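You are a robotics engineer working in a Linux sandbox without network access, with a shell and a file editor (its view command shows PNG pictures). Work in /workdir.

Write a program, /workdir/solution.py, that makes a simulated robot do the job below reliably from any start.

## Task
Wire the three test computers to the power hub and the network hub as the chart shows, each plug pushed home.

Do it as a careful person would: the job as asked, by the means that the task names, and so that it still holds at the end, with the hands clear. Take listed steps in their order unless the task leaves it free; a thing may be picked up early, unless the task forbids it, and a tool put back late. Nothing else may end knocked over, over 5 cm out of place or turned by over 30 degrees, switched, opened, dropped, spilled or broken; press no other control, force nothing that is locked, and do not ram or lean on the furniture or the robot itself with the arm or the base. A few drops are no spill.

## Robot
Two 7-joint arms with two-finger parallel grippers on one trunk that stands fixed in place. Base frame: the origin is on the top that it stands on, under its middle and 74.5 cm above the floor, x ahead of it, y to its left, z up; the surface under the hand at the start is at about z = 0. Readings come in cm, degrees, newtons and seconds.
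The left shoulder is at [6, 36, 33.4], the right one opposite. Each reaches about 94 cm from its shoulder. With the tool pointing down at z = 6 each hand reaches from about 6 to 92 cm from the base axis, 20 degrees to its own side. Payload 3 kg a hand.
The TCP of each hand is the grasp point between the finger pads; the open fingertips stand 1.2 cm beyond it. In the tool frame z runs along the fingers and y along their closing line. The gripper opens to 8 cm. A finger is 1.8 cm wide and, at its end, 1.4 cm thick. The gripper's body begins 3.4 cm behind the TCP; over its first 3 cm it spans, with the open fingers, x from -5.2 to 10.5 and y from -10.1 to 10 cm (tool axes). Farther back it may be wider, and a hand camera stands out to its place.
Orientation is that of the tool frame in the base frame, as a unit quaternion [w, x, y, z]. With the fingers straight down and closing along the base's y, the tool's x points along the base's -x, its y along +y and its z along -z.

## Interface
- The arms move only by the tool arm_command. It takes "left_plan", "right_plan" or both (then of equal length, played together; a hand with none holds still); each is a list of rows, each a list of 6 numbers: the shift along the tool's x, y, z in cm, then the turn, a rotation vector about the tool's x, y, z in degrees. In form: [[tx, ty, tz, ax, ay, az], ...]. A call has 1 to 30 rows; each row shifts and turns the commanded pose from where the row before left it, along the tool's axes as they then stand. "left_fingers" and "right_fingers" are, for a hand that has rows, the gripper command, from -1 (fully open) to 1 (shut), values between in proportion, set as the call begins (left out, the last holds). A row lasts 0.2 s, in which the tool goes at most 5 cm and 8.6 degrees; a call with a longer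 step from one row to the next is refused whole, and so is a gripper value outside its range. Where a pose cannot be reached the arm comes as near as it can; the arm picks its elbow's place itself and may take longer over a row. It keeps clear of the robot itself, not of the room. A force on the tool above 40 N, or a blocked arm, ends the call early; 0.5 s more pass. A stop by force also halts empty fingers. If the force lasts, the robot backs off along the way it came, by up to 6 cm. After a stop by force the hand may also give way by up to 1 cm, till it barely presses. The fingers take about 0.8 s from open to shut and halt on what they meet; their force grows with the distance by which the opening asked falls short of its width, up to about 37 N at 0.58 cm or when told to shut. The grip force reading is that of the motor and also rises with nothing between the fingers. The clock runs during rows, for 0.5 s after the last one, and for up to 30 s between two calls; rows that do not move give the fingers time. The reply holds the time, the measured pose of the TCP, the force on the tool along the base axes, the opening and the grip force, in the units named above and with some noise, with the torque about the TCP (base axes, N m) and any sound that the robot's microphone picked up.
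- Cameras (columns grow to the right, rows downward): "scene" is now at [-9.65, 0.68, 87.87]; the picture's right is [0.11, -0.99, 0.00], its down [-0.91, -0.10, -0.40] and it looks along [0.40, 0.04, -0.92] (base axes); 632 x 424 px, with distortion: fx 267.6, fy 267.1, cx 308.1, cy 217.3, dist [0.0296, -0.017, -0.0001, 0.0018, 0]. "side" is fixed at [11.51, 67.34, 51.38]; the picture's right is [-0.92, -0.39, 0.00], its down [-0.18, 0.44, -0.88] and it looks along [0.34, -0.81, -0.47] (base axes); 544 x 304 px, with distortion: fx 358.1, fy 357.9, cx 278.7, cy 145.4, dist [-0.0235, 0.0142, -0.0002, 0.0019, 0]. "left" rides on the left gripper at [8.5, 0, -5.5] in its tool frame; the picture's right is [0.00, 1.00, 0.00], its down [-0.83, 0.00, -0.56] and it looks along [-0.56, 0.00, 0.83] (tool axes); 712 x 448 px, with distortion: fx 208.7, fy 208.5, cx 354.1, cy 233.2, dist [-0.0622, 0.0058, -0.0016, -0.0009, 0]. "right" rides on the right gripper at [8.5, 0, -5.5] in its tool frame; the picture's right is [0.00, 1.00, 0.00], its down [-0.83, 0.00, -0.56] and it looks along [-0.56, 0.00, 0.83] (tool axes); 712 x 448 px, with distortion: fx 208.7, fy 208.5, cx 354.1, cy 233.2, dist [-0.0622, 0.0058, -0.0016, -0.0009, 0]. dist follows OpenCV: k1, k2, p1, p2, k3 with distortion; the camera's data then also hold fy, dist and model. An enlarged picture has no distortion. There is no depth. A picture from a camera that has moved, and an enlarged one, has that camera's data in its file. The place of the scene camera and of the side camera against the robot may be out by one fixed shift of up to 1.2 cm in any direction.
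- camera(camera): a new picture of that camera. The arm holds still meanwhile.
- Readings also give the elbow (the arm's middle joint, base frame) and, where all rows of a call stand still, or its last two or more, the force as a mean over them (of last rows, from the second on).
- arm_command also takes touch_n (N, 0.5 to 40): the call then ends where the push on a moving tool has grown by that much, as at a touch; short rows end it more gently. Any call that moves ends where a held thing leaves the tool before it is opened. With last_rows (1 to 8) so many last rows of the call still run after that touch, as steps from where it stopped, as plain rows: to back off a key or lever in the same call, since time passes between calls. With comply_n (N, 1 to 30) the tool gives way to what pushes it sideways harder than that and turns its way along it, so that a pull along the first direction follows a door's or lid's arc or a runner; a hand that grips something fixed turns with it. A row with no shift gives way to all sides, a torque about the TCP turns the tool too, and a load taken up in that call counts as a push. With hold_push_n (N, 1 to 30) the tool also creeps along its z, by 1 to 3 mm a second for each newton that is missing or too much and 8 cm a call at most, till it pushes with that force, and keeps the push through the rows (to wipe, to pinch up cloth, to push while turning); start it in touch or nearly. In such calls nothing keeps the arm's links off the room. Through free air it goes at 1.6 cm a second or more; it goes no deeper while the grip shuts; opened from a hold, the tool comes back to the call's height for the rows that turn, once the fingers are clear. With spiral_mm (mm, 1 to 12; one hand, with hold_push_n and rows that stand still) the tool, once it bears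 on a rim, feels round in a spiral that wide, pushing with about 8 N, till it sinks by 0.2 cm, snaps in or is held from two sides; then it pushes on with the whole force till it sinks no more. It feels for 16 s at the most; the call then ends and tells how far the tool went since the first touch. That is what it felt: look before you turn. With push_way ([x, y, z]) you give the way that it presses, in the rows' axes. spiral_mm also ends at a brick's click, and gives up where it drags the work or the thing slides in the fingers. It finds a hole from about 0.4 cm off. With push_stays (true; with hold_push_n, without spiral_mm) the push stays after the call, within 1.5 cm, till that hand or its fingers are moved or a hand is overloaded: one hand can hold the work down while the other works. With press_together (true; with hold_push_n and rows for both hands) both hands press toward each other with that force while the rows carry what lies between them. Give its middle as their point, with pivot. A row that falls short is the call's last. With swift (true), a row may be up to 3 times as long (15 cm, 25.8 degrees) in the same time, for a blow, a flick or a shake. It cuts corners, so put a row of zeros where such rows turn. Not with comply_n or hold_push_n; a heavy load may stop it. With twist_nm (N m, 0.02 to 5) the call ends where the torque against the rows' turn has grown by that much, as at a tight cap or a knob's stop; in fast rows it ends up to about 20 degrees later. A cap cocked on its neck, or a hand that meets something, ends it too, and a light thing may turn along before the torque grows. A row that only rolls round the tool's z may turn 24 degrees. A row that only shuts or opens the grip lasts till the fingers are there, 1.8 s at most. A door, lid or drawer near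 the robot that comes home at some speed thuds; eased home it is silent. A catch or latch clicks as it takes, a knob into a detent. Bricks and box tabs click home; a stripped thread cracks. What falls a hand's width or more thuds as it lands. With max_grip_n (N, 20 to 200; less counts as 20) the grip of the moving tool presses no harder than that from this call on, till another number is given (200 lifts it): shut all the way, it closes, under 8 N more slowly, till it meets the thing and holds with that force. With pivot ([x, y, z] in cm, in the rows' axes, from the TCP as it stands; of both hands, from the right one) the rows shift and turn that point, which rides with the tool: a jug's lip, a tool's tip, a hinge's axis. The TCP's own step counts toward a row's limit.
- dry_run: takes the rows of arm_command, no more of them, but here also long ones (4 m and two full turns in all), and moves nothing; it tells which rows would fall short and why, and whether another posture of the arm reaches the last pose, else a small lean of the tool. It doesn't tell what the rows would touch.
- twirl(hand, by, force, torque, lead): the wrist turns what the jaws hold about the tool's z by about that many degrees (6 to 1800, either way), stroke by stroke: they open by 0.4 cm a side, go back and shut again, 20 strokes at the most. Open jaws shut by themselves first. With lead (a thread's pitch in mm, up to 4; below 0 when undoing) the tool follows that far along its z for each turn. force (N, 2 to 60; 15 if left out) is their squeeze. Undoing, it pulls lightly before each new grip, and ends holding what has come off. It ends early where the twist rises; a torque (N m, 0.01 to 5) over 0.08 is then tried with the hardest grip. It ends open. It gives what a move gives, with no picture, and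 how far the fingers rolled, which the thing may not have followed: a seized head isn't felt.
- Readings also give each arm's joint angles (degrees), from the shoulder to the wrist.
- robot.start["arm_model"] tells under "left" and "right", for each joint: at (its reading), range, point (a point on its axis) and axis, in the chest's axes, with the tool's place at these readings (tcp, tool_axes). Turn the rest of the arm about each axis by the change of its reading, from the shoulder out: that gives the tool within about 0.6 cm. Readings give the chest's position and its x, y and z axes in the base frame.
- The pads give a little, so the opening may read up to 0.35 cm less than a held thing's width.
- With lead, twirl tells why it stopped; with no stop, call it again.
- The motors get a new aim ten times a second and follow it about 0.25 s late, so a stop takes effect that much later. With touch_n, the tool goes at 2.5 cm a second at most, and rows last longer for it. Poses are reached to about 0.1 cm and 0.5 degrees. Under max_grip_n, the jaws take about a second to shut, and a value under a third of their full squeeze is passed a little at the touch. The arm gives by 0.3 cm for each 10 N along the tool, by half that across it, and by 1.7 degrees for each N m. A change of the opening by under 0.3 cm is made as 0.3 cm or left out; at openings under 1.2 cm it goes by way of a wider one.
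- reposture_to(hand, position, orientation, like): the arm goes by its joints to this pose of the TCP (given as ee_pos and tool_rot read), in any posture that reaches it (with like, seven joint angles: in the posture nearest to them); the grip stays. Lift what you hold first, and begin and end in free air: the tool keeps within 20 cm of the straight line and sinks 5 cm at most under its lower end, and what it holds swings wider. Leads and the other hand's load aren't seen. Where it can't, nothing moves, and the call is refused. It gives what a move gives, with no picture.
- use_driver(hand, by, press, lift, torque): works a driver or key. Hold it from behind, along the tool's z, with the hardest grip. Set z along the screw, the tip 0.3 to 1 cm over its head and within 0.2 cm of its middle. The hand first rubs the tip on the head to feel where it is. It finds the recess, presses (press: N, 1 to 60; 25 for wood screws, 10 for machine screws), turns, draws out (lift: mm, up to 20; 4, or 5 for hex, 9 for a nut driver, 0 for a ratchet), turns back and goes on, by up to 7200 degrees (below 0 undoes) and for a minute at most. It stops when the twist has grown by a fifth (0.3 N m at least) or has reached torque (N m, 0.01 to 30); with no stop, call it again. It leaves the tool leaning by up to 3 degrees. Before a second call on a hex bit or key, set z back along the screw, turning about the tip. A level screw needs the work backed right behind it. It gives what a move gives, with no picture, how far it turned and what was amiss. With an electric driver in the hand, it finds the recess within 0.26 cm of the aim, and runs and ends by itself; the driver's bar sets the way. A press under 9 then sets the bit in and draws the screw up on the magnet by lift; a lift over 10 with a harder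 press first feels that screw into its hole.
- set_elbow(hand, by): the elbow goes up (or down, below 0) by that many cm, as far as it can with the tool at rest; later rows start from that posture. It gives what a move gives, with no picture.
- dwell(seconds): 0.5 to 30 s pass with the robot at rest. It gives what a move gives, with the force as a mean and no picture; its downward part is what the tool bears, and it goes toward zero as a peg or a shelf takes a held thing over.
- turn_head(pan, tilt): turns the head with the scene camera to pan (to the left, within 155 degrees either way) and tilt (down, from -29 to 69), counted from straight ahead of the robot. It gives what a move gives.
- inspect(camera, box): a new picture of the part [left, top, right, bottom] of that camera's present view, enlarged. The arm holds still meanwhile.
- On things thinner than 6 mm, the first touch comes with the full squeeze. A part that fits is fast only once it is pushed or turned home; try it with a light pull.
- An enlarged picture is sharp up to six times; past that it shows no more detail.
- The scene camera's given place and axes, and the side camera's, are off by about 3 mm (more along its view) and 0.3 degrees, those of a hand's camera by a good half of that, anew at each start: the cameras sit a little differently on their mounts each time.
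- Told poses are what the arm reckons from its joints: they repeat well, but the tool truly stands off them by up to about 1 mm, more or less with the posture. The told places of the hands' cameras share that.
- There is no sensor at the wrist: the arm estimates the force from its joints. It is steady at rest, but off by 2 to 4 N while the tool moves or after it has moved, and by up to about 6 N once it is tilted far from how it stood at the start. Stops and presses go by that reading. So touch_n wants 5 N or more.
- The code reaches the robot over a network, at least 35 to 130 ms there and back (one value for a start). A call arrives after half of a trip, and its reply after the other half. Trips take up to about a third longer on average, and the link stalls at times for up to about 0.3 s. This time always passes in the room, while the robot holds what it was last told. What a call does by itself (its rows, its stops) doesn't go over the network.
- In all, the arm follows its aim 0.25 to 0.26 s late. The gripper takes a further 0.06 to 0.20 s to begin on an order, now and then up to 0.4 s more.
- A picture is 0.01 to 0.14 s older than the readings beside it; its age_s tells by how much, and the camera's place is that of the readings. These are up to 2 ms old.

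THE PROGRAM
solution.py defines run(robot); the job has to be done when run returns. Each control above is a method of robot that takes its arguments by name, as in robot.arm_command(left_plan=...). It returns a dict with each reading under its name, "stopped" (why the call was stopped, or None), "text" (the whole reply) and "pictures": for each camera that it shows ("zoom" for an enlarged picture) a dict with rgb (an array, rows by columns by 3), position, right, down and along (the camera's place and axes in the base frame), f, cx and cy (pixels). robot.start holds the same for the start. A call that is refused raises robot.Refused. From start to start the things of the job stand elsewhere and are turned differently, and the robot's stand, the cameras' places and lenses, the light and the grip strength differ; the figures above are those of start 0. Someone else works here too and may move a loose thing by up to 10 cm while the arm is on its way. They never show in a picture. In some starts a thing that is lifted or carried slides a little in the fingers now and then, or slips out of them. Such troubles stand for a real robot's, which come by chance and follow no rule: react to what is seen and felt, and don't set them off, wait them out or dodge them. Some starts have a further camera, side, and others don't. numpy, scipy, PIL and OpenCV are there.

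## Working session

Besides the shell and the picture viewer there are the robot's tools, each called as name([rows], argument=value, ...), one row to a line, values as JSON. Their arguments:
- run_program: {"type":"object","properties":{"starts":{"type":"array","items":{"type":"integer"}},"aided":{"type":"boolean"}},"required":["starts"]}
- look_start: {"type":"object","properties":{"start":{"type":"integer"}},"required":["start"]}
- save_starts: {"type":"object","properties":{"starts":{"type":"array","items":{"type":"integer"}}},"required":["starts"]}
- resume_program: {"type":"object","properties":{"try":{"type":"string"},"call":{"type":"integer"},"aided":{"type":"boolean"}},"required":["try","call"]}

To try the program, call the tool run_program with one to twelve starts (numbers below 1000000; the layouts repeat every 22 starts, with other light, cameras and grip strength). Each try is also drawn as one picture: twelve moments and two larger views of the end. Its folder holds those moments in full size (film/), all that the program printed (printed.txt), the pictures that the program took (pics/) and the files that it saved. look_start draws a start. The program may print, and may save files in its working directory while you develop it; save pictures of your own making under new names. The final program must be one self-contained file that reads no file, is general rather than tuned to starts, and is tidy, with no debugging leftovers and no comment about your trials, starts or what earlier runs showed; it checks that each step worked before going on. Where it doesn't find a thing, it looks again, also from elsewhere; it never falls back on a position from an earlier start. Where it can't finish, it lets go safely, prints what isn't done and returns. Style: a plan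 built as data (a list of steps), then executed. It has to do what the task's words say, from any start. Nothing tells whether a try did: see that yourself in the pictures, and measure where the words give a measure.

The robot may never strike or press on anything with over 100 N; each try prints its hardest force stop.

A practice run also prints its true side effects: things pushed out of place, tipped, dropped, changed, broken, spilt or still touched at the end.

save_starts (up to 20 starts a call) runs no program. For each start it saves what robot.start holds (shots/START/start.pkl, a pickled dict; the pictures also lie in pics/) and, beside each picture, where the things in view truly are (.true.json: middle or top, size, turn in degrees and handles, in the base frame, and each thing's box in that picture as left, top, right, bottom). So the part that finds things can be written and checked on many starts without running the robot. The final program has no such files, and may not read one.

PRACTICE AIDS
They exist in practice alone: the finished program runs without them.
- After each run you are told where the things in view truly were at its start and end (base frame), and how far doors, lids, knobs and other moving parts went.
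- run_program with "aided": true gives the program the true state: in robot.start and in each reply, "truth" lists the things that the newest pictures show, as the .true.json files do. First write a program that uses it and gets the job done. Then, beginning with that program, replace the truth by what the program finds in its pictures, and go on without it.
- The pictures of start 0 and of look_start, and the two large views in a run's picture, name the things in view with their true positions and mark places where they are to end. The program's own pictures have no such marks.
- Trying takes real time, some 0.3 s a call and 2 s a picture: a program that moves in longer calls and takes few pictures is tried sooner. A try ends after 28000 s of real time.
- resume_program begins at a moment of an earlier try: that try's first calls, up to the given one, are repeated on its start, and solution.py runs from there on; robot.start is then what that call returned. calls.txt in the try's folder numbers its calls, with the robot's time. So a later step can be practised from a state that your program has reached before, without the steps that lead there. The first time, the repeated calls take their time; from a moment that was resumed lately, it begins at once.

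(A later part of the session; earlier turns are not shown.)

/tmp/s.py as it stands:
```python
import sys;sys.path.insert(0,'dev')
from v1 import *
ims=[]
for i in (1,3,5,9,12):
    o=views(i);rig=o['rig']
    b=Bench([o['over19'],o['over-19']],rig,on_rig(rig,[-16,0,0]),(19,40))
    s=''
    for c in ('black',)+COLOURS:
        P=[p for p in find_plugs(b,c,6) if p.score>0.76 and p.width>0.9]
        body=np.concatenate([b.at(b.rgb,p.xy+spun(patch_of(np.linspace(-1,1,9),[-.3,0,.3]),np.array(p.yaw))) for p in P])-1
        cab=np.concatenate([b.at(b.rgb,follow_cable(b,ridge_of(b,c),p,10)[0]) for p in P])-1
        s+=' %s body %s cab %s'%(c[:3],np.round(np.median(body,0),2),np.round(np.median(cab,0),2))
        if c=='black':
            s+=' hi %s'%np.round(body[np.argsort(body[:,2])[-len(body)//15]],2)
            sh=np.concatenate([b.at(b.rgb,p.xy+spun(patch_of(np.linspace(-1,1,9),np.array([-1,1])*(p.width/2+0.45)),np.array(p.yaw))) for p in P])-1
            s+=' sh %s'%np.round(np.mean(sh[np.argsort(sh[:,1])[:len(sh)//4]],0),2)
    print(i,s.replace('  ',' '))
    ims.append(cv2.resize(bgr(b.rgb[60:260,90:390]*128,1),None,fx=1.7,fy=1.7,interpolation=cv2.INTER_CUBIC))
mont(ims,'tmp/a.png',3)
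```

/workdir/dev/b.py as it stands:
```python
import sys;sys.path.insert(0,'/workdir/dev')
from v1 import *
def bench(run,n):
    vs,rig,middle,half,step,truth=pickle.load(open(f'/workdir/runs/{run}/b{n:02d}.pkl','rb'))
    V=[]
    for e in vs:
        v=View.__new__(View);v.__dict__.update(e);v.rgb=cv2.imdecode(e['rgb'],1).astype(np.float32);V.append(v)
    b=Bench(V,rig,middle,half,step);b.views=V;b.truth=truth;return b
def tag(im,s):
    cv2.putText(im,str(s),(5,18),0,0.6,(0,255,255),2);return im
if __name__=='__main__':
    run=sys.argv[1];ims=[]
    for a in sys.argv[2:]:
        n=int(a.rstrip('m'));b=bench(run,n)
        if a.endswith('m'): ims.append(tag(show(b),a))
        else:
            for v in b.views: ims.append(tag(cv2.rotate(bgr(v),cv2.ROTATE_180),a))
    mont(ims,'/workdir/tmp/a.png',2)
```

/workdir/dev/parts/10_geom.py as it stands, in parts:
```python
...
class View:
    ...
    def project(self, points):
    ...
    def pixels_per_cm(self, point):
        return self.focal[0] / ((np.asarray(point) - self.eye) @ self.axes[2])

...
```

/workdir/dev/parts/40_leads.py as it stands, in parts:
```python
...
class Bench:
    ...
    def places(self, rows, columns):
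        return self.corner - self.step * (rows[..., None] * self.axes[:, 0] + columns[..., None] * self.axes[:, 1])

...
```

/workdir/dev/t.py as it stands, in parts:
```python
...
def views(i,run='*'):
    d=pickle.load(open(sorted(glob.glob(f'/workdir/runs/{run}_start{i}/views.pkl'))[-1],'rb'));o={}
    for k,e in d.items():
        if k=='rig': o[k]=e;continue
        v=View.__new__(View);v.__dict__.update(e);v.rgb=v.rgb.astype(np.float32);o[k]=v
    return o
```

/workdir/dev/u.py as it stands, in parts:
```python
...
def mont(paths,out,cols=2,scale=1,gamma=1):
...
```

run_program(starts=[6], aided=true)

```text
start 6: the program ran to its end; ended at 2019 s after 1222 calls; force stops 1, the hardest at 40 N; side effects: none; picture: runs/015_start6/film.png
truly, at the start (base frame, cm): power lead middle [27.8, 16.9, 0.3]; flat power plug middle [37.5, 19.8, 0.5], turned -86.0 degrees; round power plug middle [37.8, 15.2, 0.6], turned -86.0 degrees; power lead middle [25.6, 8.1, 0.3]; flat power plug middle [35.7, 8.5, 0.5], turned -101.0 degrees; round power plug middle [34.9, 4.0, 0.6], turned -101.0 degrees; power lead middle [27.0, -4.1, 0.4]; flat power plug middle [37.0, -0.7, 0.5], turned -80.0 degrees; round power plug middle [36.6, -5.5, 0.6], turned -83.0 degrees; red patch lead middle [25.8, -17.8, 0.3]; red patch plug middle [35.8, -20.4, 0.6], turned -118.0 degrees; red patch plug middle [33.7, -24.5, 0.6], turned -118.0 degrees; yellow patch lead middle [27.6, -38.2, 0.3]; yellow patch plug middle [35.9, -32.2, 0.6], turned -67.0 degrees; yellow patch plug middle [37.7, -36.4, 0.6], turned -67.0 degrees; blue patch lead middle [30.4, -8.1, 0.3]
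truly, at the end (base frame, cm): power lead middle [34.8, 8.6, 2.6]; flat power plug middle [44.1, 14.6, 4.2], turned -90.0 degrees; round power plug middle [44.2, 2.8, 4.2], turned -90.0 degrees; power lead middle [36.1, -2.7, 2.8]; flat power plug middle [44.2, 7.8, 4.2], turned -90.0 degrees; round power plug middle [44.2, -13.2, 4.2], turned -90.0 degrees; power lead middle [35.3, 3.5, 2.1]; flat power plug middle [44.1, 11.1, 4.1], turned -89.0 degrees; round power plug middle [44.2, -5.1, 4.2], turned -93.0 degrees; red patch lead middle [36.0, -11.4, 2.2]; red patch plug middle [44.3, -0.8, 4.2], turned -90.0 degrees; red patch plug middle [44.2, -21.7, 4.2], turned -92.0 degrees; yellow patch lead middle [35.2, -17.0, 2.9]; yellow patch plug middle [44.4, -8.8, 4.2], turned -90.0 degrees; yellow patch plug middle [44.3, -25.2, 4.2], turned -90.0 degrees; blue patch lead middle [29.1, -24.0, 1.6]
Not done: blue NET to NETWORK 3.
Not done: POWER 2 to yellow 5 V.
Not done: POWER 3 to blue 5 V.
Not done: red NET to NETWORK 1.
```

```bash
cd /workdir && python dev/s.py 015 | cut -c1-220 | head -120
```

```text
== 015_start6 Not done: blue NET to NETWORK 3. Not done: POWER 2 to yellow 5 V. Not done: POWER 3 to blue 5 V. Not done: red NET to NETWORK 1.
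  stop#12 the arm was blocked; the commanded pose is now the measured [42.31 -24.08 57.87]
  #96 pick_up -> False 2.62 5.55 4.08 | <red patch [41.2 -18.9] y-7 s0.92 w1.39> G([40.7 -18.8 1.5] y-17 p20 r0 o2.6 b0.0 direct c0.5) red NET left
  #106 pick_up -> False 2.62 5.49 4.04 | <red patch [41.2 -19.] y-7 s0.92 w1.40> G([40.8 -18.8 1.5] y-17 p20 r0 o2.6 b0.0 direct c3.0) red NET left
  #121 put_down P([32.7 -19. 1.4] y0 p4 r0) 7.40 -> | <red patch [41.2 -19.] y-7 s0.92 w1.39> G([38.5 -18.7 1.4] y-7 p4 r0 o1.5 b2.5 c4.1) red NET left
  #161 spirals 1 | <blue patch [38.7 -14.1] y-22 s1.00 w1.49> G([38.2 -13.9 1.5] y-22 p20 r0 o2.3 b0.0 direct c0.3) NETWORK 3 left
  jump#180 False 0.67 [89. 42. -30. 115. 4. 19. 64.] [89. 43. -31. 111. 3. 24. 64.] P([40.6 -16.8 5.3] y0 p20 r0)
  jump#186 False 0.18 [96. 46. -36. 115. 1. 16. 70.] [96. 46. -36. 114. 0. 19. 70.] P([40.6 -17.6 5.1] y0 p26 r0)
  jump#192 False 0.18 [82. 39. -24. 112. 5. 25. 60.] [82. 39. -25. 112. 4. 26. 60.] P([40.6 -17.8 6.6] y0 p14 r0)
  #204 push_in blue NET -> False 5.11 | <blue patch [43. -9.6] y16 s0.76 w1.44> G([41.8 -9.9 1.8] y16 p20 r-5 o2.3 b0.7 direct c1.2) blue NET left
  #208 put_down P([34.3 -15. 1.5] y0 p20 r0) 7.40 -> 4.47 | <blue patch [43. -9.6] y16 s0.76 w1.44> G([41.8 -9.9 1.8] y16 p20 r-5 o2.3 b0.7 direct c1.2) blue NET left
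  #216 pick_up -> False 2.82 6.86 | <blue patch [34.6 -14.3] y52 s1.00 w1.54> G([34.4 -14.4 1.6] y42 p4 r-5 o2.7 b0.0 direct c0.9) in[0. -0.] leave blue NET left
  #232 push_in blue NET -> False 5.73 | <blue patch [34.6 -14.3] y53 s1.00 w1.54> G([34.4 -14.5 1.5] y43 p12 r-0 o2.7 b0.0 direct c0.5) in[0. -0.] leave blue NET left
  #237 put_down P([34.1 -14. 1.5] y0 p12 r0) 7.40 -> 5.73 | <blue patch [34.6 -14.3] y53 s1.00 w1.54> G([34.4 -14.5 1.5] y43 p12 r-0 o2.7 b0.0 direct c0.5) in[0. -0.] leave blue NET left
  #280 push_in blue NET -> False 6.01 | <blue patch [37.4 -14.1] y12 s1.00 w1.54> G([37.1 -14.2 1.4] y12 p4 r-0 o2.4 b0.0 direct c0.0) blue NET left
  #285 put_down P([35.2 -13. 1.4] y0 p4 r0) 7.40 -> 6.01 | <blue patch [37.4 -14.1] y12 s1.00 w1.54> G([37.1 -14.2 1.4] y12 p4 r-0 o2.4 b0.0 direct c0.0) blue NET left
  #328 push_in blue NET -> False 6.84 | <blue patch [35.9 -13.4] y19 s1.00 w1.54> G([35.6 -13.5 1.4] y19 p4 r-0 o2.4 b0.0 direct c0.0) blue NET left
  #333 put_down P([35.2 -13. 1.4] y0 p4 r0) 7.40 -> 2.68 | <blue patch [35.9 -13.4] y19 s1.00 w1.54> G([35.6 -13.5 1.4] y19 p4 r-0 o2.4 b0.0 direct c0.0) blue NET left
  jump#376 False 1.45 [58. 40. -4. 102. 13. 44. 45.] [55. 41. -2. 98. 16. 49. 42.] P([42. -16.8 6.] y0 p-8 r0)
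  #376 push_in blue NET -> False 5.55 | <blue patch [35.6 -13.4] y19 s1.00 w1.54> G([35.3 -13.5 1.4] y19 p4 r-0 o2.4 b0.0 direct c0.0) blue NET left
  #381 put_down P([35.2 -13. 1.4] y0 p4 r0) 7.40 -> 1.44 | <blue patch [35.6 -13.4] y19 s1.00 w1.54> G([35.3 -13.5 1.4] y19 p4 r-0 o2.4 b0.0 direct c0.0) blue NET left
  stop#417 the force on the tool passed its limit at 40 N (the readings [44.29 -17.64 4.24]
  jump#424 False 0.58 [56. 42. -2. 99. 11. 44. 47.] [57. 41. -3. 99. 9. 48. 48.] P([42.6 -17.6 5.4] y0 p-8 r0)
  #424 push_in blue NET -> False | <blue patch [35.8 -13.4] y19 s1.00 w1.54> G([35.6 -13.5 1.4] y19 p4 r-0 o2.4 b0.0 direct c0.0) blue NET left
  #429 put_down P([35.2 -13. 1.4] y0 p4 r0) 7.40 -> 3.8 | <blue patch [35.8 -13.4] y19 s1.00 w1.54> G([35.6 -13.5 1.4] y19 p4 r-0 o2.4 b0.0 direct c0.0) blue NET left
  #444 pick_up -> False 2.41 6.05 | <blue patch [32.6 -13.8] y35 s1.00 w1.54> G([32.4 -13.9 1.4] y35 p4 r-0 o2.4 b0.0 direct c1.2) in[1.3 -0.2] leave blue NET left
  #457 pick_up -> False 2.48 6.09 | <blue patch [29.2 -14.4] y-4 s1.00 w1.64> G([29. -14.4 1.4] y-4 p4 r0 o2.5 b0.0 direct c0.0) leave blue NET left
  #457 connect blue NET-NETWORK 3 -> False t=966 cpu=31
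  stop#546 the arm was blocked (forearm on something outside); the comm [41.49 -22.02 54.83]
  #588 spirals 1 | <yellow patch [38.3 -33.4] y-60 s1.00 w1.44> G([37.9 -33. 1.8] y-50 p20 r5 o2.6 b0.0 direct c1.0) NETWORK 2 left
  rim POWER 2 0.54
  rim POWER 3 0.38
  rim red 5 V 0.42
  rim POWER 1 0.33
  rim blue 5 V 0.50
  rim yellow NET 0.42
  rim NETWORK 1 0.83
  rim NETWORK 3 0.50
  rim NETWORK 2 0.33
  #601 choose_end -> None
  #604 choose_end -> None
  jump#605 False 14.34 [44. 25. 7. 79. 16. 93. 49.] [-8. 42. 76. 88. -17. 91. 69.] P([41.8 -16. 36.4] y0 p-25 r0)
  #607 choose_end -> None
  #611 choose_end -> None
  #614 choose_end -> None
  #614 connect POWER 2-yellow 5 V -> False t=1210 cpu=42
  #630 put_down P([26.2 -15. 1.4] y0 p4 r0) 7.40 -> | <blue patch [29. -14.3] y-1 s1.00 w1.60> G([28.7 -14.3 1.4] y-11 p4 r0 o2.8 b0.0 direct c2.7) leave blue NET left
  jump#631 False 0.89 [56. 7. -8. 104. 19. 87. 44.] [58. 6. -4. 112. 18. 74. 47.] P([36.8 -8. 36.4] y0 p-25 r0)
  #645 put_down P([26.2 -15. 1.4] y0 p4 r0) 7.40 -> | <blue patch [26.3 -15.2] y4 s1.00 w1.45> G([26.1 -15.2 1.4] y4 p4 r-0 o2.3 b0.0 direct c0.0) blue NET left
  jump#646 False 0.87 [64. 7. -16. 104. 20. 87. 43.] [65. 7. -12. 112. 18. 75. 46.] P([36.8 -8. 36.4] y0 p-25 r0)
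  #660 put_down P([26.2 -15. 1.4] y0 p4 r0) 7.40 -> | <blue patch [26.6 -15.1] y2 s1.00 w1.39> G([26.4 -15.1 1.4] y2 p4 r-0 o2.2 b0.0 direct c0.0) blue NET left
  jump#661 False 0.98 [70. 8. -23. 104. 21. 87. 42.] [73. 7. -20. 112. 19. 75. 45.] P([36.8 -8. 36.4] y0 p-25 r0)
  #675 put_down P([26.2 -15. 1.4] y0 p4 r0) 7.40 -> | <blue patch [26.5 -15.1] y2 s1.00 w1.35> G([26.3 -15.1 1.4] y2 p4 r-0 o2.2 b0.0 direct c0.0) blue NET left
  jump#676 False 0.83 [79. 8. -32. 104. 22. 88. 42.] [79. 8. -27. 112. 20. 75. 44.] P([36.8 -8. 36.4] y0 p-25 r0)
  #691 put_down P([26.2 -15. 1.4] y0 p4 r0) 7.40 -> | <blue patch [26.5 -15.2] y2 s1.00 w1.40> G([26.3 -15.2 1.4] y2 p4 r-0 o2.2 b0.0 direct c0.0) blue NET left
  jump#692 False 0.94 [44. 7. 4. 104. 18. 86. 45.] [47. 7. 7. 112. 16. 74. 48.] P([36.8 -8. 36.4] y0 p-25 r0)
  #706 put_down P([26.2 -15. 1.4] y0 p4 r0) 7.40 -> | <blue patch [26.5 -15.] y2 s1.00 w1.44> G([26.3 -15.1 1.4] y2 p4 r-0 o2.3 b0.0 direct c0.0) blue NET left
  jump#707 False 0.98 [51. 7. -3. 104. 19. 87. 44.] [53. 7. 1. 112. 16. 73. 47.] P([36.8 -8. 36.4] y0 p-25 r0)
  #721 put_down P([26.2 -15. 1.4] y0 p4 r0) 7.40 -> | <blue patch [26.5 -15.2] y2 s1.00 w1.34> G([26.3 -15.2 1.4] y2 p4 r-0 o2.2 b0.0 direct c0.0) blue NET left
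  jump#722 False 1.02 [57. 7. -9. 104. 19. 87. 44.] [58. 7. -4. 112. 17. 74. 47.] P([36.8 -8. 36.4] y0 p-25 r0)
  #736 put_down P([26.2 -15. 1.4] y0 p4 r0) 7.40 -> | <blue patch [26.5 -15.1] y2 s1.00 w1.40> G([26.3 -15.1 1.4] y2 p4 r-0 o2.2 b0.0 direct c0.0) blue NET left
  jump#737 False 0.84 [65. 7. -17. 104. 20. 87. 43.] [65. 7. -12. 112. 18. 75. 46.] P([36.8 -8. 36.4] y0 p-25 r0)
  #752 put_down P([26.2 -15. 1.4] y0 p4 r0) 7.40 -> | <blue patch [26.6 -15.1] y2 s1.00 w1.40> G([26.3 -15.1 1.4] y2 p4 r-0 o2.2 b0.0 direct c0.0) blue NET left
  jump#753 False 0.91 [44. 7. 5. 104. 18. 86. 45.] [46. 7. 8. 112. 16. 74. 48.] P([36.8 -8. 36.4] y0 p-25 r0)
  #767 put_down P([26.2 -15. 1.4] y0 p4 r0) 7.40 -> | <blue patch [26.5 -15.1] y2 s1.00 w1.39> G([26.3 -15.1 1.4] y2 p4 r-0 o2.2 b0.0 direct c0.0) blue NET left
  #767 connect blue NET-NETWORK 3 -> False t=1432 cpu=55
  jump#768 False 0.92 [50. 7. -2. 104. 19. 87. 44.] [52. 7. 1. 112. 17. 74. 47.] P([36.8 -8. 36.4] y0 p-25 r0)
  #770 choose_end -> None
  #773 choose_end -> None
  jump#774 False 15.16 [49. 25. 0. 78. 19. 93. 48.] [-9. 42. 76. 89. -17. 91. 69.] P([41.8 -16. 36.4] y0 p-25 r0)
  #776 choose_end -> None
  #780 choose_end -> None
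  #783 choose_end -> None
  #783 connect red NET-NETWORK 1 -> False t=1448 cpu=57
  rim blue 5 V 0.58
  rim yellow NET 0.38
  #795 choose_end -> None
  #798 choose_end -> None
  jump#799 False 14.64 [45. 25. 6. 79. 17. 93. 49.] [-9. 42. 77. 89. -18. 91. 69.] P([41.8 -16. 36.4] y0 p-25 r0)
  #801 choose_end -> None
  #805 choose_end -> None
  #808 choose_end -> None
  #808 connect POWER 2-yellow 5 V -> False t=1473 cpu=60
  #811 choose_end -> None
  #814 choose_end -> None
  jump#815 False 14.05 [44. 25. 7. 79. 16. 93. 49.] [-9. 40. 76. 89. -16. 91. 68.] P([41.8 -16. 36.4] y0 p-25 r0)
  #817 choose_end -> None
  #821 choose_end -> None
  #824 choose_end -> None
  #824 connect POWER 3-blue 5 V -> False t=1488 cpu=62
  #839 put_down P([26.2 -15. 1.4] y0 p4 r0) 7.40 -> | <blue patch [26.6 -15.2] y2 s1.00 w1.39> G([26.4 -15.2 1.4] y2 p4 r-0 o2.2 b0.0 direct c0.0) blue NET left
  jump#840 True 29.80 [46. 7. 2. 104. 18. 87. 44.] [-19. 69. 103. 101. -41. 99. 90.] P([36.8 -8. 36.4] y0 p-25 r0)
  #855 put_down P([26.2 -15. 1.4] y0 p4 r0) 7.40 -> | <blue patch [26.6 -15.1] y1 s0.99 w1.39> G([26.3 -15.1 1.4] y1 p4 r-0 o2.2 b0.0 direct c0.0) blue NET left
  jump#856 False 0.92 [8. 9. 43. 104. 13. 85. 48.] [11. 10. 45. 112. 9. 72. 52.] P([36.8 -8. 36.4] y0 p-25 r0)
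  #871 put_down P([26.2 -15. 1.4] y0 p4 r0) 7.40 -> | <blue patch [26.5 -15.1] y2 s1.00 w1.40> G([26.3 -15.1 1.4] y2 p4 r-0 o2.2 b0.0 direct c0.0) blue NET left
  jump#872 False 32.18 [43. 7. 6. 104. 18. 86. 45.] [-16. 75. 103. 108. -52. 96. 96.] P([36.8 -8. 36.4] y0 p-25 r0)
  jump#875 True 3.31 [-9. 86. 85. 109. -63. 80. 96.] [-8. 79. 81. 110. -57. 75. 94.] P([30.3 -15.2 12.4] y0 p-25 r0)
  #886 put_down P([26.2 -15. 1.4] y-8 p4 r0) 7.40 -> | <blue patch [26.5 -15.1] y2 s1.00 w1.34> G([26.3 -15.1 1.4] y-8 p4 r0 o2.6 b0.0 direct c0.2) blue NET left
  jump#887 False 1.40 [-20. 67. 102. 102. -40. 98. 89.] [-17. 68. 99. 108. -46. 91. 91.] P([36.8 -8. 36.4] y0 p-25 r0)
  #901 put_down P([26.3 -15. 1.4] y-12 p4 r0) 7.40 -> | <blue patch [26.6 -15.1] y-0 s1.00 w1.34> G([26.4 -15.1 1.4] y-20 p4 r0 o3.0 b0.0 direct c0.7) blue NET left
  jump#902 False 1.81 [-20. 66. 102. 102. -39. 97. 89.] [-17. 67. 98. 108. -46. 91. 89.] P([36.8 -8. 36.4] y0 p-25 r0)
  #917 put_down P([26.3 -15. 1.4] y-13 p4 r0) 7.40 -> | <blue patch [26.9 -15.2] y-2 s1.00 w1.34> G([26.7 -15.1 1.4] y-22 p4 r0 o3.0 b0.0 direct c0.7) leave blue NET left
  jump#918 False 1.50 [-20. 66. 102. 102. -39. 97. 89.] [-17. 67. 98. 108. -46. 91. 89.] P([36.8 -8. 36.4] y0 p-25 r0)
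  #932 put_down P([26.2 -15. 1.4] y-9 p4 r0) 7.40 -> | <blue patch [26.6 -15.1] y-9 s1.00 w1.30> G([26.4 -15.1 1.4] y-9 p4 r0 o2.2 b0.0 direct c0.0) blue NET left
  jump#933 False 1.48 [-20. 65. 101. 102. -38. 97. 88.] [-18. 66. 98. 108. -44. 90. 89.] P([36.8 -8. 36.4] y0 p-25 r0)
  #947 put_down P([26.4 -15. 1.4] y-2 p-4 r0) 7.40 -> | <blue patch [26.5 -15.1] y-7 s1.00 w1.29> G([26.5 -15.1 1.4] y-7 p-4 r0 o2.2 b0.0 direct c0.2) blue NET left
  jump#948 False 1.00 [-20. 65. 101. 102. -38. 97. 88.] [-18. 66. 98. 109. -44. 89. 91.] P([36.8 -8. 36.4] y0 p-25 r0)
  #962 put_down P([26.4 -15. 1.4] y-0 p-4 r0) 7.40 -> | <blue patch [26.4 -15.] y-0 s1.00 w1.29> G([26.3 -15. 1.4] y-0 p-4 r0 o2.2 b0.0 direct c0.2) blue NET left
  jump#963 False 1.14 [-20. 65. 101. 102. -38. 96. 88.] [-18. 65. 98. 109. -44. 89. 92.] P([36.8 -8. 36.4] y0 p-25 r0)
  #977 put_down P([26.3 -15. 1.4] y-10 p4 r0) 7.40 -> | <blue patch [26.5 -15.1] y0 s1.00 w1.35> G([26.3 -15. 1.4] y-10 p4 r0 o2.6 b0.0 direct c0.2) blue NET left
  #977 connect blue NET-NETWORK 3 -> False t=1717 cpu=75
  jump#978 False 1.43 [-20. 64. 101. 102. -37. 96. 87.] [-18. 64. 97. 108. -43. 89. 88.] P([36.8 -8. 36.4] y0 p-25 r0)
  #980 choose_end -> None
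  #984 choose_end -> None
  jump#985 False 17.16 [83. 33. -47. 77. 38. 101. 37.] [-3. 23. 57. 95. 1. 88. 54.] P([41.8 -16. 36.4] y0 p-25 r0)
  #987 choose_end -> None
  #991 choose_end -> None
  #994 choose_end -> None
  #994 connect red NET-NETWORK 1 -> False t=1738 cpu=77
  rim POWER 3 0.33
```

View /workdir/runs/015_start6/film.png

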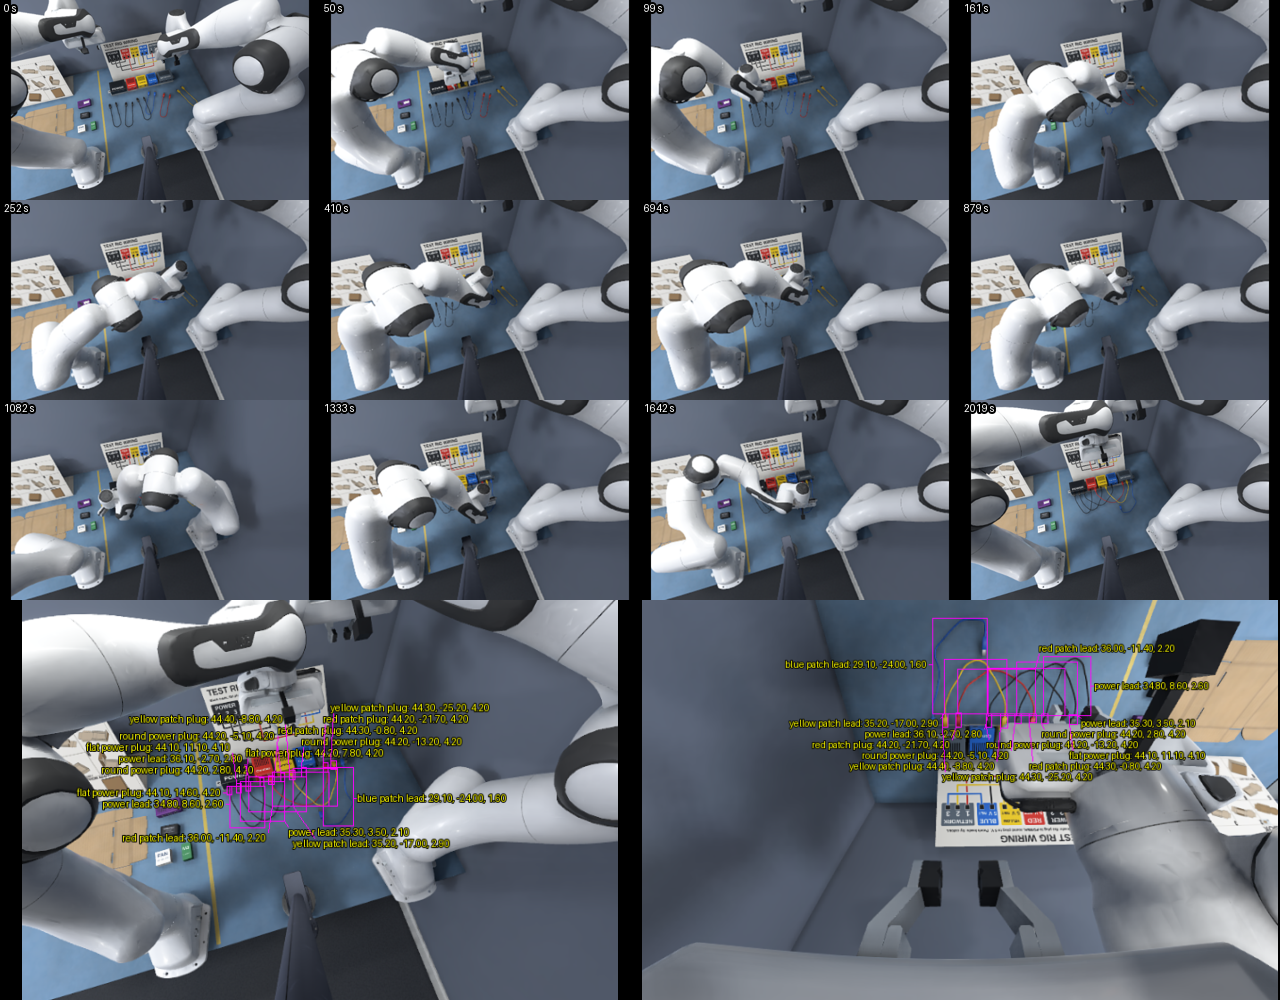

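```bash
cd /workdir && sed -n 1,175p runs/015_start6/log.txt | cut -c1-230
```

```text
  #10 calibrate right -> True [45.38 -7.    4.18  0.  ] [-0.04 -0.1   0.18]
      stop#12 the arm was blocked; the commanded pose is now the measured  [ 42.31 -24.08  57.87]
  #20 calibrate left -> True [45.46 -7.03  4.17  0.04] [-0.08  0.19  0.14]
  #22 check_seats -> 0
  #26 loose_leads B01 red -> ((<red patch [ 33.5 -24.4] y-29 s1.00 w1.33> <red patch [ 35.7 -20.3] y-29 s1.00 w1.40>))
  #26 loose_leads B01 yellow -> ((<yellow patch [ 35.7 -32.3] y21 s0.95 w1.40> <yellow patch [ 37.5 -36.5] y21 s0.93 w1.42>))
  #26 loose_leads B01 blue -> ((<blue patch [ 38.7 -14.1] y-22 s1.00 w1.50> <blue patch [40.3 -9.7] y-23 s1.00 w1.52>))
  #26 loose_leads B01 black -> ((<black round [35.8  8.5] y-10 s0.91 w1.26> <black round [34.9  4.1] y-10 s0.90 w0.89>) (<black flat [37.  -0.6] y10 s0.94 w1.39> <black round [36.7 -5.4] y7 s0.83 w0.92>) (<black round [37.9 15.4] 
  #26 plan_wiring -> ((POWER 2-yellow 5 V [36.86 -3.03]) (red NET-NETWORK 1 [ 34.6  -22.33]) (blue NET-NETWORK 3 [ 39.5  -11.89]) (POWER 3-blue 5 V [35.34  6.31]) (POWER 1-red 5 V [37.74 17.63]) (yellow NET-NETWORK 2 [ 36.61 -34.4
  #30 loose_leads B02 black -> ((<black round [35.8  8.5] y-11 s0.93 w1.32> <black round [34.9  4. ] y-10 s0.89 w0.84>) (<black flat [37.  -0.7] y10 s0.93 w1.40> <black round [36.7 -5.4] y7 s0.84 w0.97>) (<black round [37.9 15.3] 
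  #30 choose_grasp B02 L -> G([36.5 -5.5  1.4] y7 p4 r-0 o1.9 b0.0 direct c0.2)
  #32 look_closely -> (B03 <black round [36.7 -5.5] y6 s0.97 w1.09>)
  #32 choose_grasp B03 L -> G([36.5 -5.6  1.4] y6 p4 r-0 o1.9 b0.0 direct c0.3)
  #32 chosen <black round [36.7 -5.5] y6 s0.97 w1.09> G([36.5 -5.6  1.4] y6 p4 r-0 o1.9 b0.0 direct c0.3) yellow 5 V left
      truth {'centre': [36.6, -5.5, 0.6], 'size': [1.1, 1.1, 4.6], 'yaw': -83.0, 'tilt': 88, 'foot_top_z': [0.0, 1.2]}
  #34 still_there B04 -> True
  #37 pick_up -> True 1.02 0.28
      heard#43 snap [44.   -5.2   5.34]
  #46 push_in yellow 5 V -> True
  #50 loose_leads B05 black -> ((<black flat [37.5 -0.7] y21 s0.93 w1.48> <black round [45.1 -5. ] y0 s1.00 w0.00 @yellow 5 V>) (<black round [37.9 15.4] y5 s0.93 w0.87> <black round [37.6 19.9] y4 s0.90 w1.25>) (<black round [35.
  #50 choose_grasp B05 L -> G([37.3 -0.8  1.4] y21 p4 r-0 o2.4 b0.0 direct c0.0)
  #52 look_closely -> (B06 <black flat [37.6 -0.7] y20 s0.92 w1.59>)
  #52 choose_grasp B06 L -> G([37.4 -0.8  1.4] y20 p4 r-0 o2.4 b0.0 direct c0.0)
  #52 chosen <black flat [37.6 -0.7] y20 s0.92 w1.59> G([37.4 -0.8  1.4] y20 p4 r-0 o2.4 b0.0 direct c0.0) POWER 2 left
      truth {'centre': [37.4, -0.8, 0.5], 'size': [1.6, 0.9, 4.5], 'yaw': -70.0, 'tilt': 90, 'foot_top_z': [0.0, 0.9]}
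  #54 still_there B07 -> True
  #57 pick_up -> True 1.50 0.04
      heard#63 snap [44.2  11.17  5.18]
  #66 push_in POWER 2 -> True
  #66 connect POWER 2-yellow 5 V -> True t=104 cpu=8 

  #70 loose_leads B08 red -> ((<red patch [ 33.5 -24.4] y-29 s1.00 w1.33> <red patch [ 35.6 -20.3] y-29 s1.00 w1.40>))
  #70 choose_grasp B08 L -> G([ 33.3 -24.3   1.4] y-29 p4 r0 o2.2 b0.0 direct c0.0)
  #72 look_closely -> (B09 <red patch [ 33.6 -24.4] y-28 s1.00 w1.45>)
  #72 choose_grasp B09 L -> G([ 33.4 -24.3   1.4] y-28 p4 r0 o2.3 b0.0 direct c0.0)
  #72 chosen <red patch [ 33.6 -24.4] y-28 s1.00 w1.45> G([ 33.4 -24.3   1.4] y-28 p4 r0 o2.3 b0.0 direct c0.0) NETWORK 1 left
      truth {'centre': [33.7, -24.5, 0.6], 'size': [1.4, 1.2, 4.9], 'yaw': -118.0, 'tilt': 90, 'foot_top_z': [0.0, 1.2]}
  #74 still_there B10 -> True
  #77 pick_up -> True 1.33 0.00
      heard#83 snap [ 44.04 -21.84   5.01]
  #86 push_in NETWORK 1 -> True
  #89 loose_leads B11 red -> ((<red patch [ 41.3 -19. ] y-8 s0.92 w1.39> <red patch [ 45.1 -23.1] y0 s1.00 w0.00 @NETWORK 1>))
  #89 choose_grasp B11 L -> G([ 40.8 -18.8   1.5] y-18 p20 r0 o2.6 b0.0 direct c0.5)
  #91 look_closely -> (B12 <red patch [ 41.2 -18.9] y-7 s0.92 w1.39>)
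  #91 choose_grasp B12 L -> G([ 40.7 -18.8   1.5] y-17 p20 r0 o2.6 b0.0 direct c0.5)
  #91 chosen <red patch [ 41.2 -18.9] y-7 s0.92 w1.39> G([ 40.7 -18.8   1.5] y-17 p20 r0 o2.6 b0.0 direct c0.5) red NET left
      truth {'centre': [41.5, -19.0, 0.6], 'size': [1.4, 1.2, 4.9], 'yaw': -97.0, 'tilt': 90, 'foot_top_z': [0.0, 1.2]}
  #93 still_there B13 -> True
      stop#95 touch [ 40.81 -18.99   4.08]
  #96 pick_up -> False 2.62 5.55
  #99 loose_leads B14 red -> ((<red patch [ 41.3 -19. ] y-8 s0.92 w1.39> <red patch [ 45.1 -23.1] y0 s1.00 w0.00 @NETWORK 1>))
  #99 choose_grasp B14 L -> G([ 40.8 -18.8   1.5] y-18 p20 r0 o2.6 b0.0 direct c3.0)
  #99 choose_grasp B14 R -> G([ 40.2 -18.8   1.5] y-8 p12 r0 o2.2 b0.7 direct c3.1)
  #101 look_closely -> (B15 <red patch [ 41.2 -19. ] y-7 s0.92 w1.40>)
  #101 choose_grasp B15 L -> G([ 40.8 -18.8   1.5] y-17 p20 r0 o2.6 b0.0 direct c3.0)
  #101 chosen <red patch [ 41.2 -19. ] y-7 s0.92 w1.40> G([ 40.8 -18.8   1.5] y-17 p20 r0 o2.6 b0.0 direct c3.0) red NET left
      truth {'centre': [41.5, -19.0, 0.6], 'size': [1.4, 1.2, 4.9], 'yaw': -97.0, 'tilt': 90, 'foot_top_z': [0.0, 1.2]}
  #103 still_there B16 -> True
      stop#105 touch [ 40.8  -18.99   4.04]
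  #106 pick_up -> False 2.62 5.49
  #109 loose_leads B17 red -> ((<red patch [ 41.3 -18.9] y-8 s0.92 w1.39> <red patch [ 45.1 -23.1] y0 s1.00 w0.00 @NETWORK 1>))
  #109 choose_grasp B17 L -> G([ 38.6 -18.6   1.4] y-8 p4 r0 o1.5 b2.5 c4.1)
  #109 choose_grasp B17 R -> G([ 38.6 -18.6   1.4] y-8 p4 r0 o1.5 b2.5 c4.1)
  #111 look_closely -> (B18 <red patch [ 41.2 -19. ] y-7 s0.92 w1.39>)
  #111 choose_grasp B18 L -> G([ 38.5 -18.7   1.4] y-7 p4 r0 o1.5 b2.5 c4.1)
  #111 chosen <red patch [ 41.2 -19. ] y-7 s0.92 w1.39> G([ 38.5 -18.7   1.4] y-7 p4 r0 o1.5 b2.5 c4.1) red NET left
      truth {'centre': [41.5, -19.0, 0.6], 'size': [1.4, 1.2, 4.9], 'yaw': -97.0, 'tilt': 90, 'foot_top_z': [0.0, 1.2]}
  #113 still_there B19 -> True
  #116 pick_up -> True 0.37 -0.05
  #121 put_down P([ 32.7 -19.    1.4] y0 p4 r0) 7.40 ->
  #124 loose_leads B20 red -> ((<red patch [ 36.9 -18.3] y8 s1.00 w1.31> <red patch [ 45.1 -23.1] y0 s1.00 w0.00 @NETWORK 1>))
  #124 choose_grasp B20 L -> G([ 36.7 -18.3   1.4] y8 p4 r-0 o2.2 b0.0 direct c0.0)
  #126 look_closely -> (B21 <red patch [ 37.  -18.3] y9 s1.00 w1.45>)
  #126 choose_grasp B21 L -> G([ 36.8 -18.3   1.4] y9 p4 r-0 o2.3 b0.0 direct c0.1)
  #126 chosen <red patch [ 37.  -18.3] y9 s1.00 w1.45> G([ 36.8 -18.3   1.4] y9 p4 r-0 o2.3 b0.0 direct c0.1) red NET left
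      truth {'centre': [37.1, -18.3, 0.7], 'size': [1.4, 1.2, 4.9], 'yaw': -82.0, 'tilt': 90, 'foot_top_z': [0.0, 1.5]}
  #128 still_there B22 -> True
  #131 pick_up -> True 1.33 -0.01
      heard#137 snap [44.08 -0.81  4.92]
  #140 push_in red NET -> True
  #140 connect red NET-NETWORK 1 -> True t=217 cpu=15 

  #143 loose_leads B23 blue -> ((<blue patch [ 38.7 -14.1] y-22 s1.00 w1.50> <blue patch [40.3 -9.6] y-25 s1.00 w1.52>))
  #143 choose_grasp B23 L -> G([ 38.2 -13.9   1.5] y-22 p20 r0 o2.3 b0.0 direct c0.3)
  #145 look_closely -> (B24 <blue patch [ 38.7 -14.1] y-22 s1.00 w1.49>)
  #145 choose_grasp B24 L -> G([ 38.2 -13.9   1.5] y-22 p20 r0 o2.3 b0.0 direct c0.3)
  #145 chosen <blue patch [ 38.7 -14.1] y-22 s1.00 w1.49> G([ 38.2 -13.9   1.5] y-22 p20 r0 o2.3 b0.0 direct c0.3) NETWORK 3 left
  #147 still_there B25 -> True
  #150 pick_up -> True 1.33 0.07
      stop#156 touch [ 43.51 -28.63   5.19]
      stop#158 it sank and bears again, or is held from two sides; the comm [ 43.73 -28.59   5.21]
      spiral#158 [ 43.73 -28.59   5.21]
      heard#158 snap [ 43.73 -28.59   5.21]
  #161 push_in NETWORK 3 -> True
  #164 loose_leads B26 blue -> ((<blue patch [43.  -9.6] y15 s0.76 w1.47> <blue patch [ 45.1 -30.5] y0 s1.00 w0.00 @NETWORK 3>))
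  #164 choose_grasp B26 L -> G([41.8 -9.8  1.8] y15 p20 r-5 o2.3 b0.7 direct c1.2)
  #164 choose_grasp B26 R -> G([41.9 -9.7  1.9] y25 p12 r-10 o2.7 b0.7 direct c1.8)
  #166 look_closely -> (B27 <blue patch [43.  -9.6] y16 s0.76 w1.44>)
  #166 choose_grasp B27 L -> G([41.8 -9.9  1.8] y16 p20 r-5 o2.3 b0.7 direct c1.2)
  #166 chosen <blue patch [43.  -9.6] y16 s0.76 w1.44> G([41.8 -9.9  1.8] y16 p20 r-5 o2.3 b0.7 direct c1.2) blue NET left
  #168 still_there B28 -> True
  #171 pick_up -> True 1.33 -0.01
      stop#177 touch [ 41.66 -16.91   5.34]
      spiral#179 [ 41.9  -17.63   5.54]
      jump#180 False 0.67 [ 89.  42. -30. 115.   4.  19.  64.] [ 89.  43. -31. 111.   3.  24.  64.] P([ 40.6 -16.8   5.3] y0 p20 r0)
      stop#183 touch [ 41.72 -17.68   5.11]
      spiral#185 [ 41.89 -17.79   5.76]
      jump#186 False 0.18 [ 96.  46. -36. 115.   1.  16.  70.] [ 96.  46. -36. 114.   0.  19.  70.] P([ 40.6 -17.6   5.1] y0 p26 r0)
      spiral#191 [ 44.36 -17.11   6.48]
      jump#192 False 0.18 [ 82.  39. -24. 112.   5.  25.  60.] [ 82.  39. -25. 112.   4.  26.  60.] P([ 40.6 -17.8   6.6] y0 p14 r0)
      stop#197 it sank and bears again, or is held from two sides; the comm [ 44.1  -17.13   5.39]
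      spiral#197 [ 44.1  -17.13   5.39]
      stop#203 it sank and bears again, or is held from two sides; the comm [ 45.38 -17.46   7.51]
      spiral#203 [ 45.38 -17.46   7.51]
  #204 push_in blue NET -> False
      stop#206 touch [ 34.33 -15.01   4.47]
  #208 put_down P([ 34.3 -15.    1.5] y0 p20 r0) 7.40 ->
  #212 loose_leads B29 blue -> ((<blue patch [ 34.7 -14.5] y58 s1.00 w1.50> <blue patch [ 45.1 -30.5] y0 s1.00 w0.00 @NETWORK 3>))
  #212 choose_grasp B29 L -> G([ 34.6 -14.5   1.6] y48 p-4 r-5 o2.7 b0.0 direct c1.1) in[0.2 0.2] leave
  #212 choose_grasp B29 R -> G([ 34.5 -14.6   1.6] y58 p4 r-5 o2.3 b0.0 direct c0.9) in[0.4 0.1] leave
  #214 look_closely -> (B30 <blue patch [ 34.6 -14.3] y52 s1.00 w1.54>)
  #214 choose_grasp B30 L -> G([ 34.4 -14.4   1.6] y42 p4 r-5 o2.7 b0.0 direct c0.9) in[ 0. -0.] leave
  #214 chosen <blue patch [ 34.6 -14.3] y52 s1.00 w1.54> G([ 34.4 -14.4   1.6] y42 p4 r-5 o2.7 b0.0 direct c0.9) in[ 0. -0.] leave blue NET left
  #216 still_there B31 -> False
  #216 pick_up -> False 2.82 6.86
  #219 loose_leads B32 blue -> ((<blue patch [ 34.7 -14.5] y58 s1.00 w1.45> <blue patch [ 45.1 -30.5] y0 s1.00 w0.00 @NETWORK 3>))
  #219 choose_grasp B32 L -> G([ 34.5 -14.6   1.6] y48 p4 r-5 o2.6 b0.0 direct c1.0) in[0.2 0.2] leave
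  #219 choose_grasp B32 R -> G([ 34.5 -14.7   1.6] y58 p4 r-5 o2.3 b0.0 direct c0.9) in[0.4 0.1] leave
  #221 look_closely -> (B33 <blue patch [ 34.6 -14.3] y53 s1.00 w1.54>)
  #221 choose_grasp B33 L -> G([ 34.4 -14.5   1.5] y43 p12 r-0 o2.7 b0.0 direct c0.5) in[ 0. -0.] leave
  #221 chosen <blue patch [ 34.6 -14.3] y53 s1.00 w1.54> G([ 34.4 -14.5   1.5] y43 p12 r-0 o2.7 b0.0 direct c0.5) in[ 0. -0.] leave blue NET left
      stop#227 touch [ 34.41 -14.51   1.77]
  #228 pick_up -> True 1.33 0.28
      stop#232 touch [ 41.4  -16.86   5.73]
  #232 push_in blue NET -> False
  #237 put_down P([ 34.1 -14.    1.5] y0 p12 r0) 7.40 ->
  #240 loose_leads B34 blue -> ((<blue patch [ 37.4 -14.3] y20 s1.00 w1.51> <blue patch [ 45.1 -30.5] y0 s1.00 w0.00 @NETWORK 3>))
  #240 choose_grasp B34 L -> G([ 37.1 -14.4   1.5] y20 p12 r-0 o2.4 b0.0 direct c0.2)
  #242 look_closely -> (B35 <blue patch [ 37.4 -14.1] y12 s1.00 w1.54>)
  #242 choose_grasp B35 L -> G([ 37.1 -14.2   1.4] y12 p4 r-0 o2.4 b0.0 direct c0.0)
  #242 chosen <blue patch [ 37.4 -14.1] y12 s1.00 w1.54> G([ 37.1 -14.2   1.4] y12 p4 r-0 o2.4 b0.0 direct c0.0) blue NET left
  #244 still_there B36 -> True
  #247 pick_up -> True 1.36 0.04
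      stop#253 touch [ 43.65 -16.83   5.17]
      stop#255 it sank and bears again, or is held from two sides; the comm [ 43.73 -16.78   5.21]
      spiral#255 [ 43.73 -16.78   5.21]
      stop#259 touch [ 43.67 -16.78   5.  ]
      spiral#261 [ 43.71 -16.78   5.09]
      stop#265 touch [ 43.83 -16.76   5.37]
      stop#267 it sank and bears again, or is held from two sides; the comm [ 43.85 -16.79   5.45]
      spiral#267 [ 43.85 -16.79   5.45]
      stop#271 touch [ 43.29 -16.85   4.64]
      stop#273 it sank and bears again, or is held from two sides; the comm [ 43.61 -16.78   4.85]
      spiral#273 [ 43.61 -16.78   4.85]
      stop#277 touch [ 43.62 -16.78   6.01]
      stop#279 it sank and bears again, or is held from two sides; the comm [ 44.02 -16.76   5.59]
      spiral#279 [ 44.02 -16.76   5.59]
  #280 push_in blue NET -> False
  #285 put_down P([ 35.2 -13.    1.4] y0 p4 r0) 7.40 ->
  #288 loose_leads B37 blue -> ((<blue patch [ 35.9 -13.7] y26 s1.00 w1.43> <blue patch [ 45.1 -30.5] y0 s1.00 w0.00 @NETWORK 3>))
  #288 choose_grasp B37 L -> G([ 35.6 -13.8   1.5] y26 p12 r-0 o2.3 b0.0 direct c0.2)
  #290 look_closely -> (B38 <blue patch [ 35.9 -13.4] y19 s1.00 w1.54>)
  #290 choose_grasp B38 L -> G([ 35.6 -13.5   1.4] y19 p4 r-0 o2.4 b0.0 direct c0.0)
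  #290 chosen <blue patch [ 35.9 -13.4] y19 s1.00 w1.54> G([ 35.6 -13.5   1.4] y19 p4 r-0 o2.4 b0.0 direct c0.0) blue NET left
  #292 still_there B39 -> True
  #295 pick_up -> True 1.36 -0.08
      stop#301 touch [ 43.12 -16.85   4.83]
      spiral#303 [ 43.11 -17.15   5.46]
      stop#307 touch [ 42.95 -17.16   5.09]
      stop#309 it sank and bears again, or is held from two sides; the comm [ 43.46 -16.88   6.02]
      spiral#309 [ 43.46 -16.88   6.02]
      stop#313 touch [ 43.4  -16.92   6.53]
      stop#315 it sank and bears again, or is held from two sides; the comm [ 43.89 -16.78   6.36]
      spiral#315 [ 43.89 -16.78   6.36]
      stop#319 touch [ 42.97 -16.82   5.54]
```

```bash
cd /workdir && cat > dev/z.py <<'E'
import sys,re;sys.path.insert(0,'/workdir/dev')
from b import *
# crops of raw views round the middle of close benches: z.py run half n n n
run=sys.argv[1];half=float(sys.argv[2]);ims=[]
for a in sys.argv[3:]:
    n,*xy=a.split(':');b=bench(run,int(n));v=b.views[0]
    p=np.array([*map(float,xy),0.5]) if xy else b.places(*(np.array(b.seen.shape)[:,None]/2))[0]
    c=v.project(p);r=half*v.pixels_per_cm(p)
    M=np.array([[-160/r,0,160+c[0]*160/r],[0,-160/r,160+c[1]*160/r]])
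    ims.append(tag(cv2.warpAffine(bgr(v),M,(320,320),flags=cv2.INTER_CUBIC),a))
mont(ims,'/workdir/tmp/a.png',4)
E
python dev/z.py 015_start6 5 24 25 27 28 30 31 35 36; sed -n 1,16p runs/015_start6/calls.txt | cut -c1-250; ls runs/015_start6/pics | head
```

```text
1 3.9 s arm_command
2 6.8 s arm_command
3 10.0 s arm_command
4 11.7 s reposture_to
5 14.1 s arm_command
6 14.1 s inspect
7 16.5 s arm_command
8 16.6 s inspect
9 19.3 s arm_command
10 19.4 s inspect
11 22.2 s arm_command
12 24.4 s arm_command
13 28.2 s arm_command
14 29.3 s reposture_to
15 31.7 s arm_command
16 31.7 s inspect
000_left.json
000_left.png
000_right.json
000_right.png
000_scene.json
000_scene.png
000_side.json
000_side.png
008_zoom.json
008_zoom.png
```

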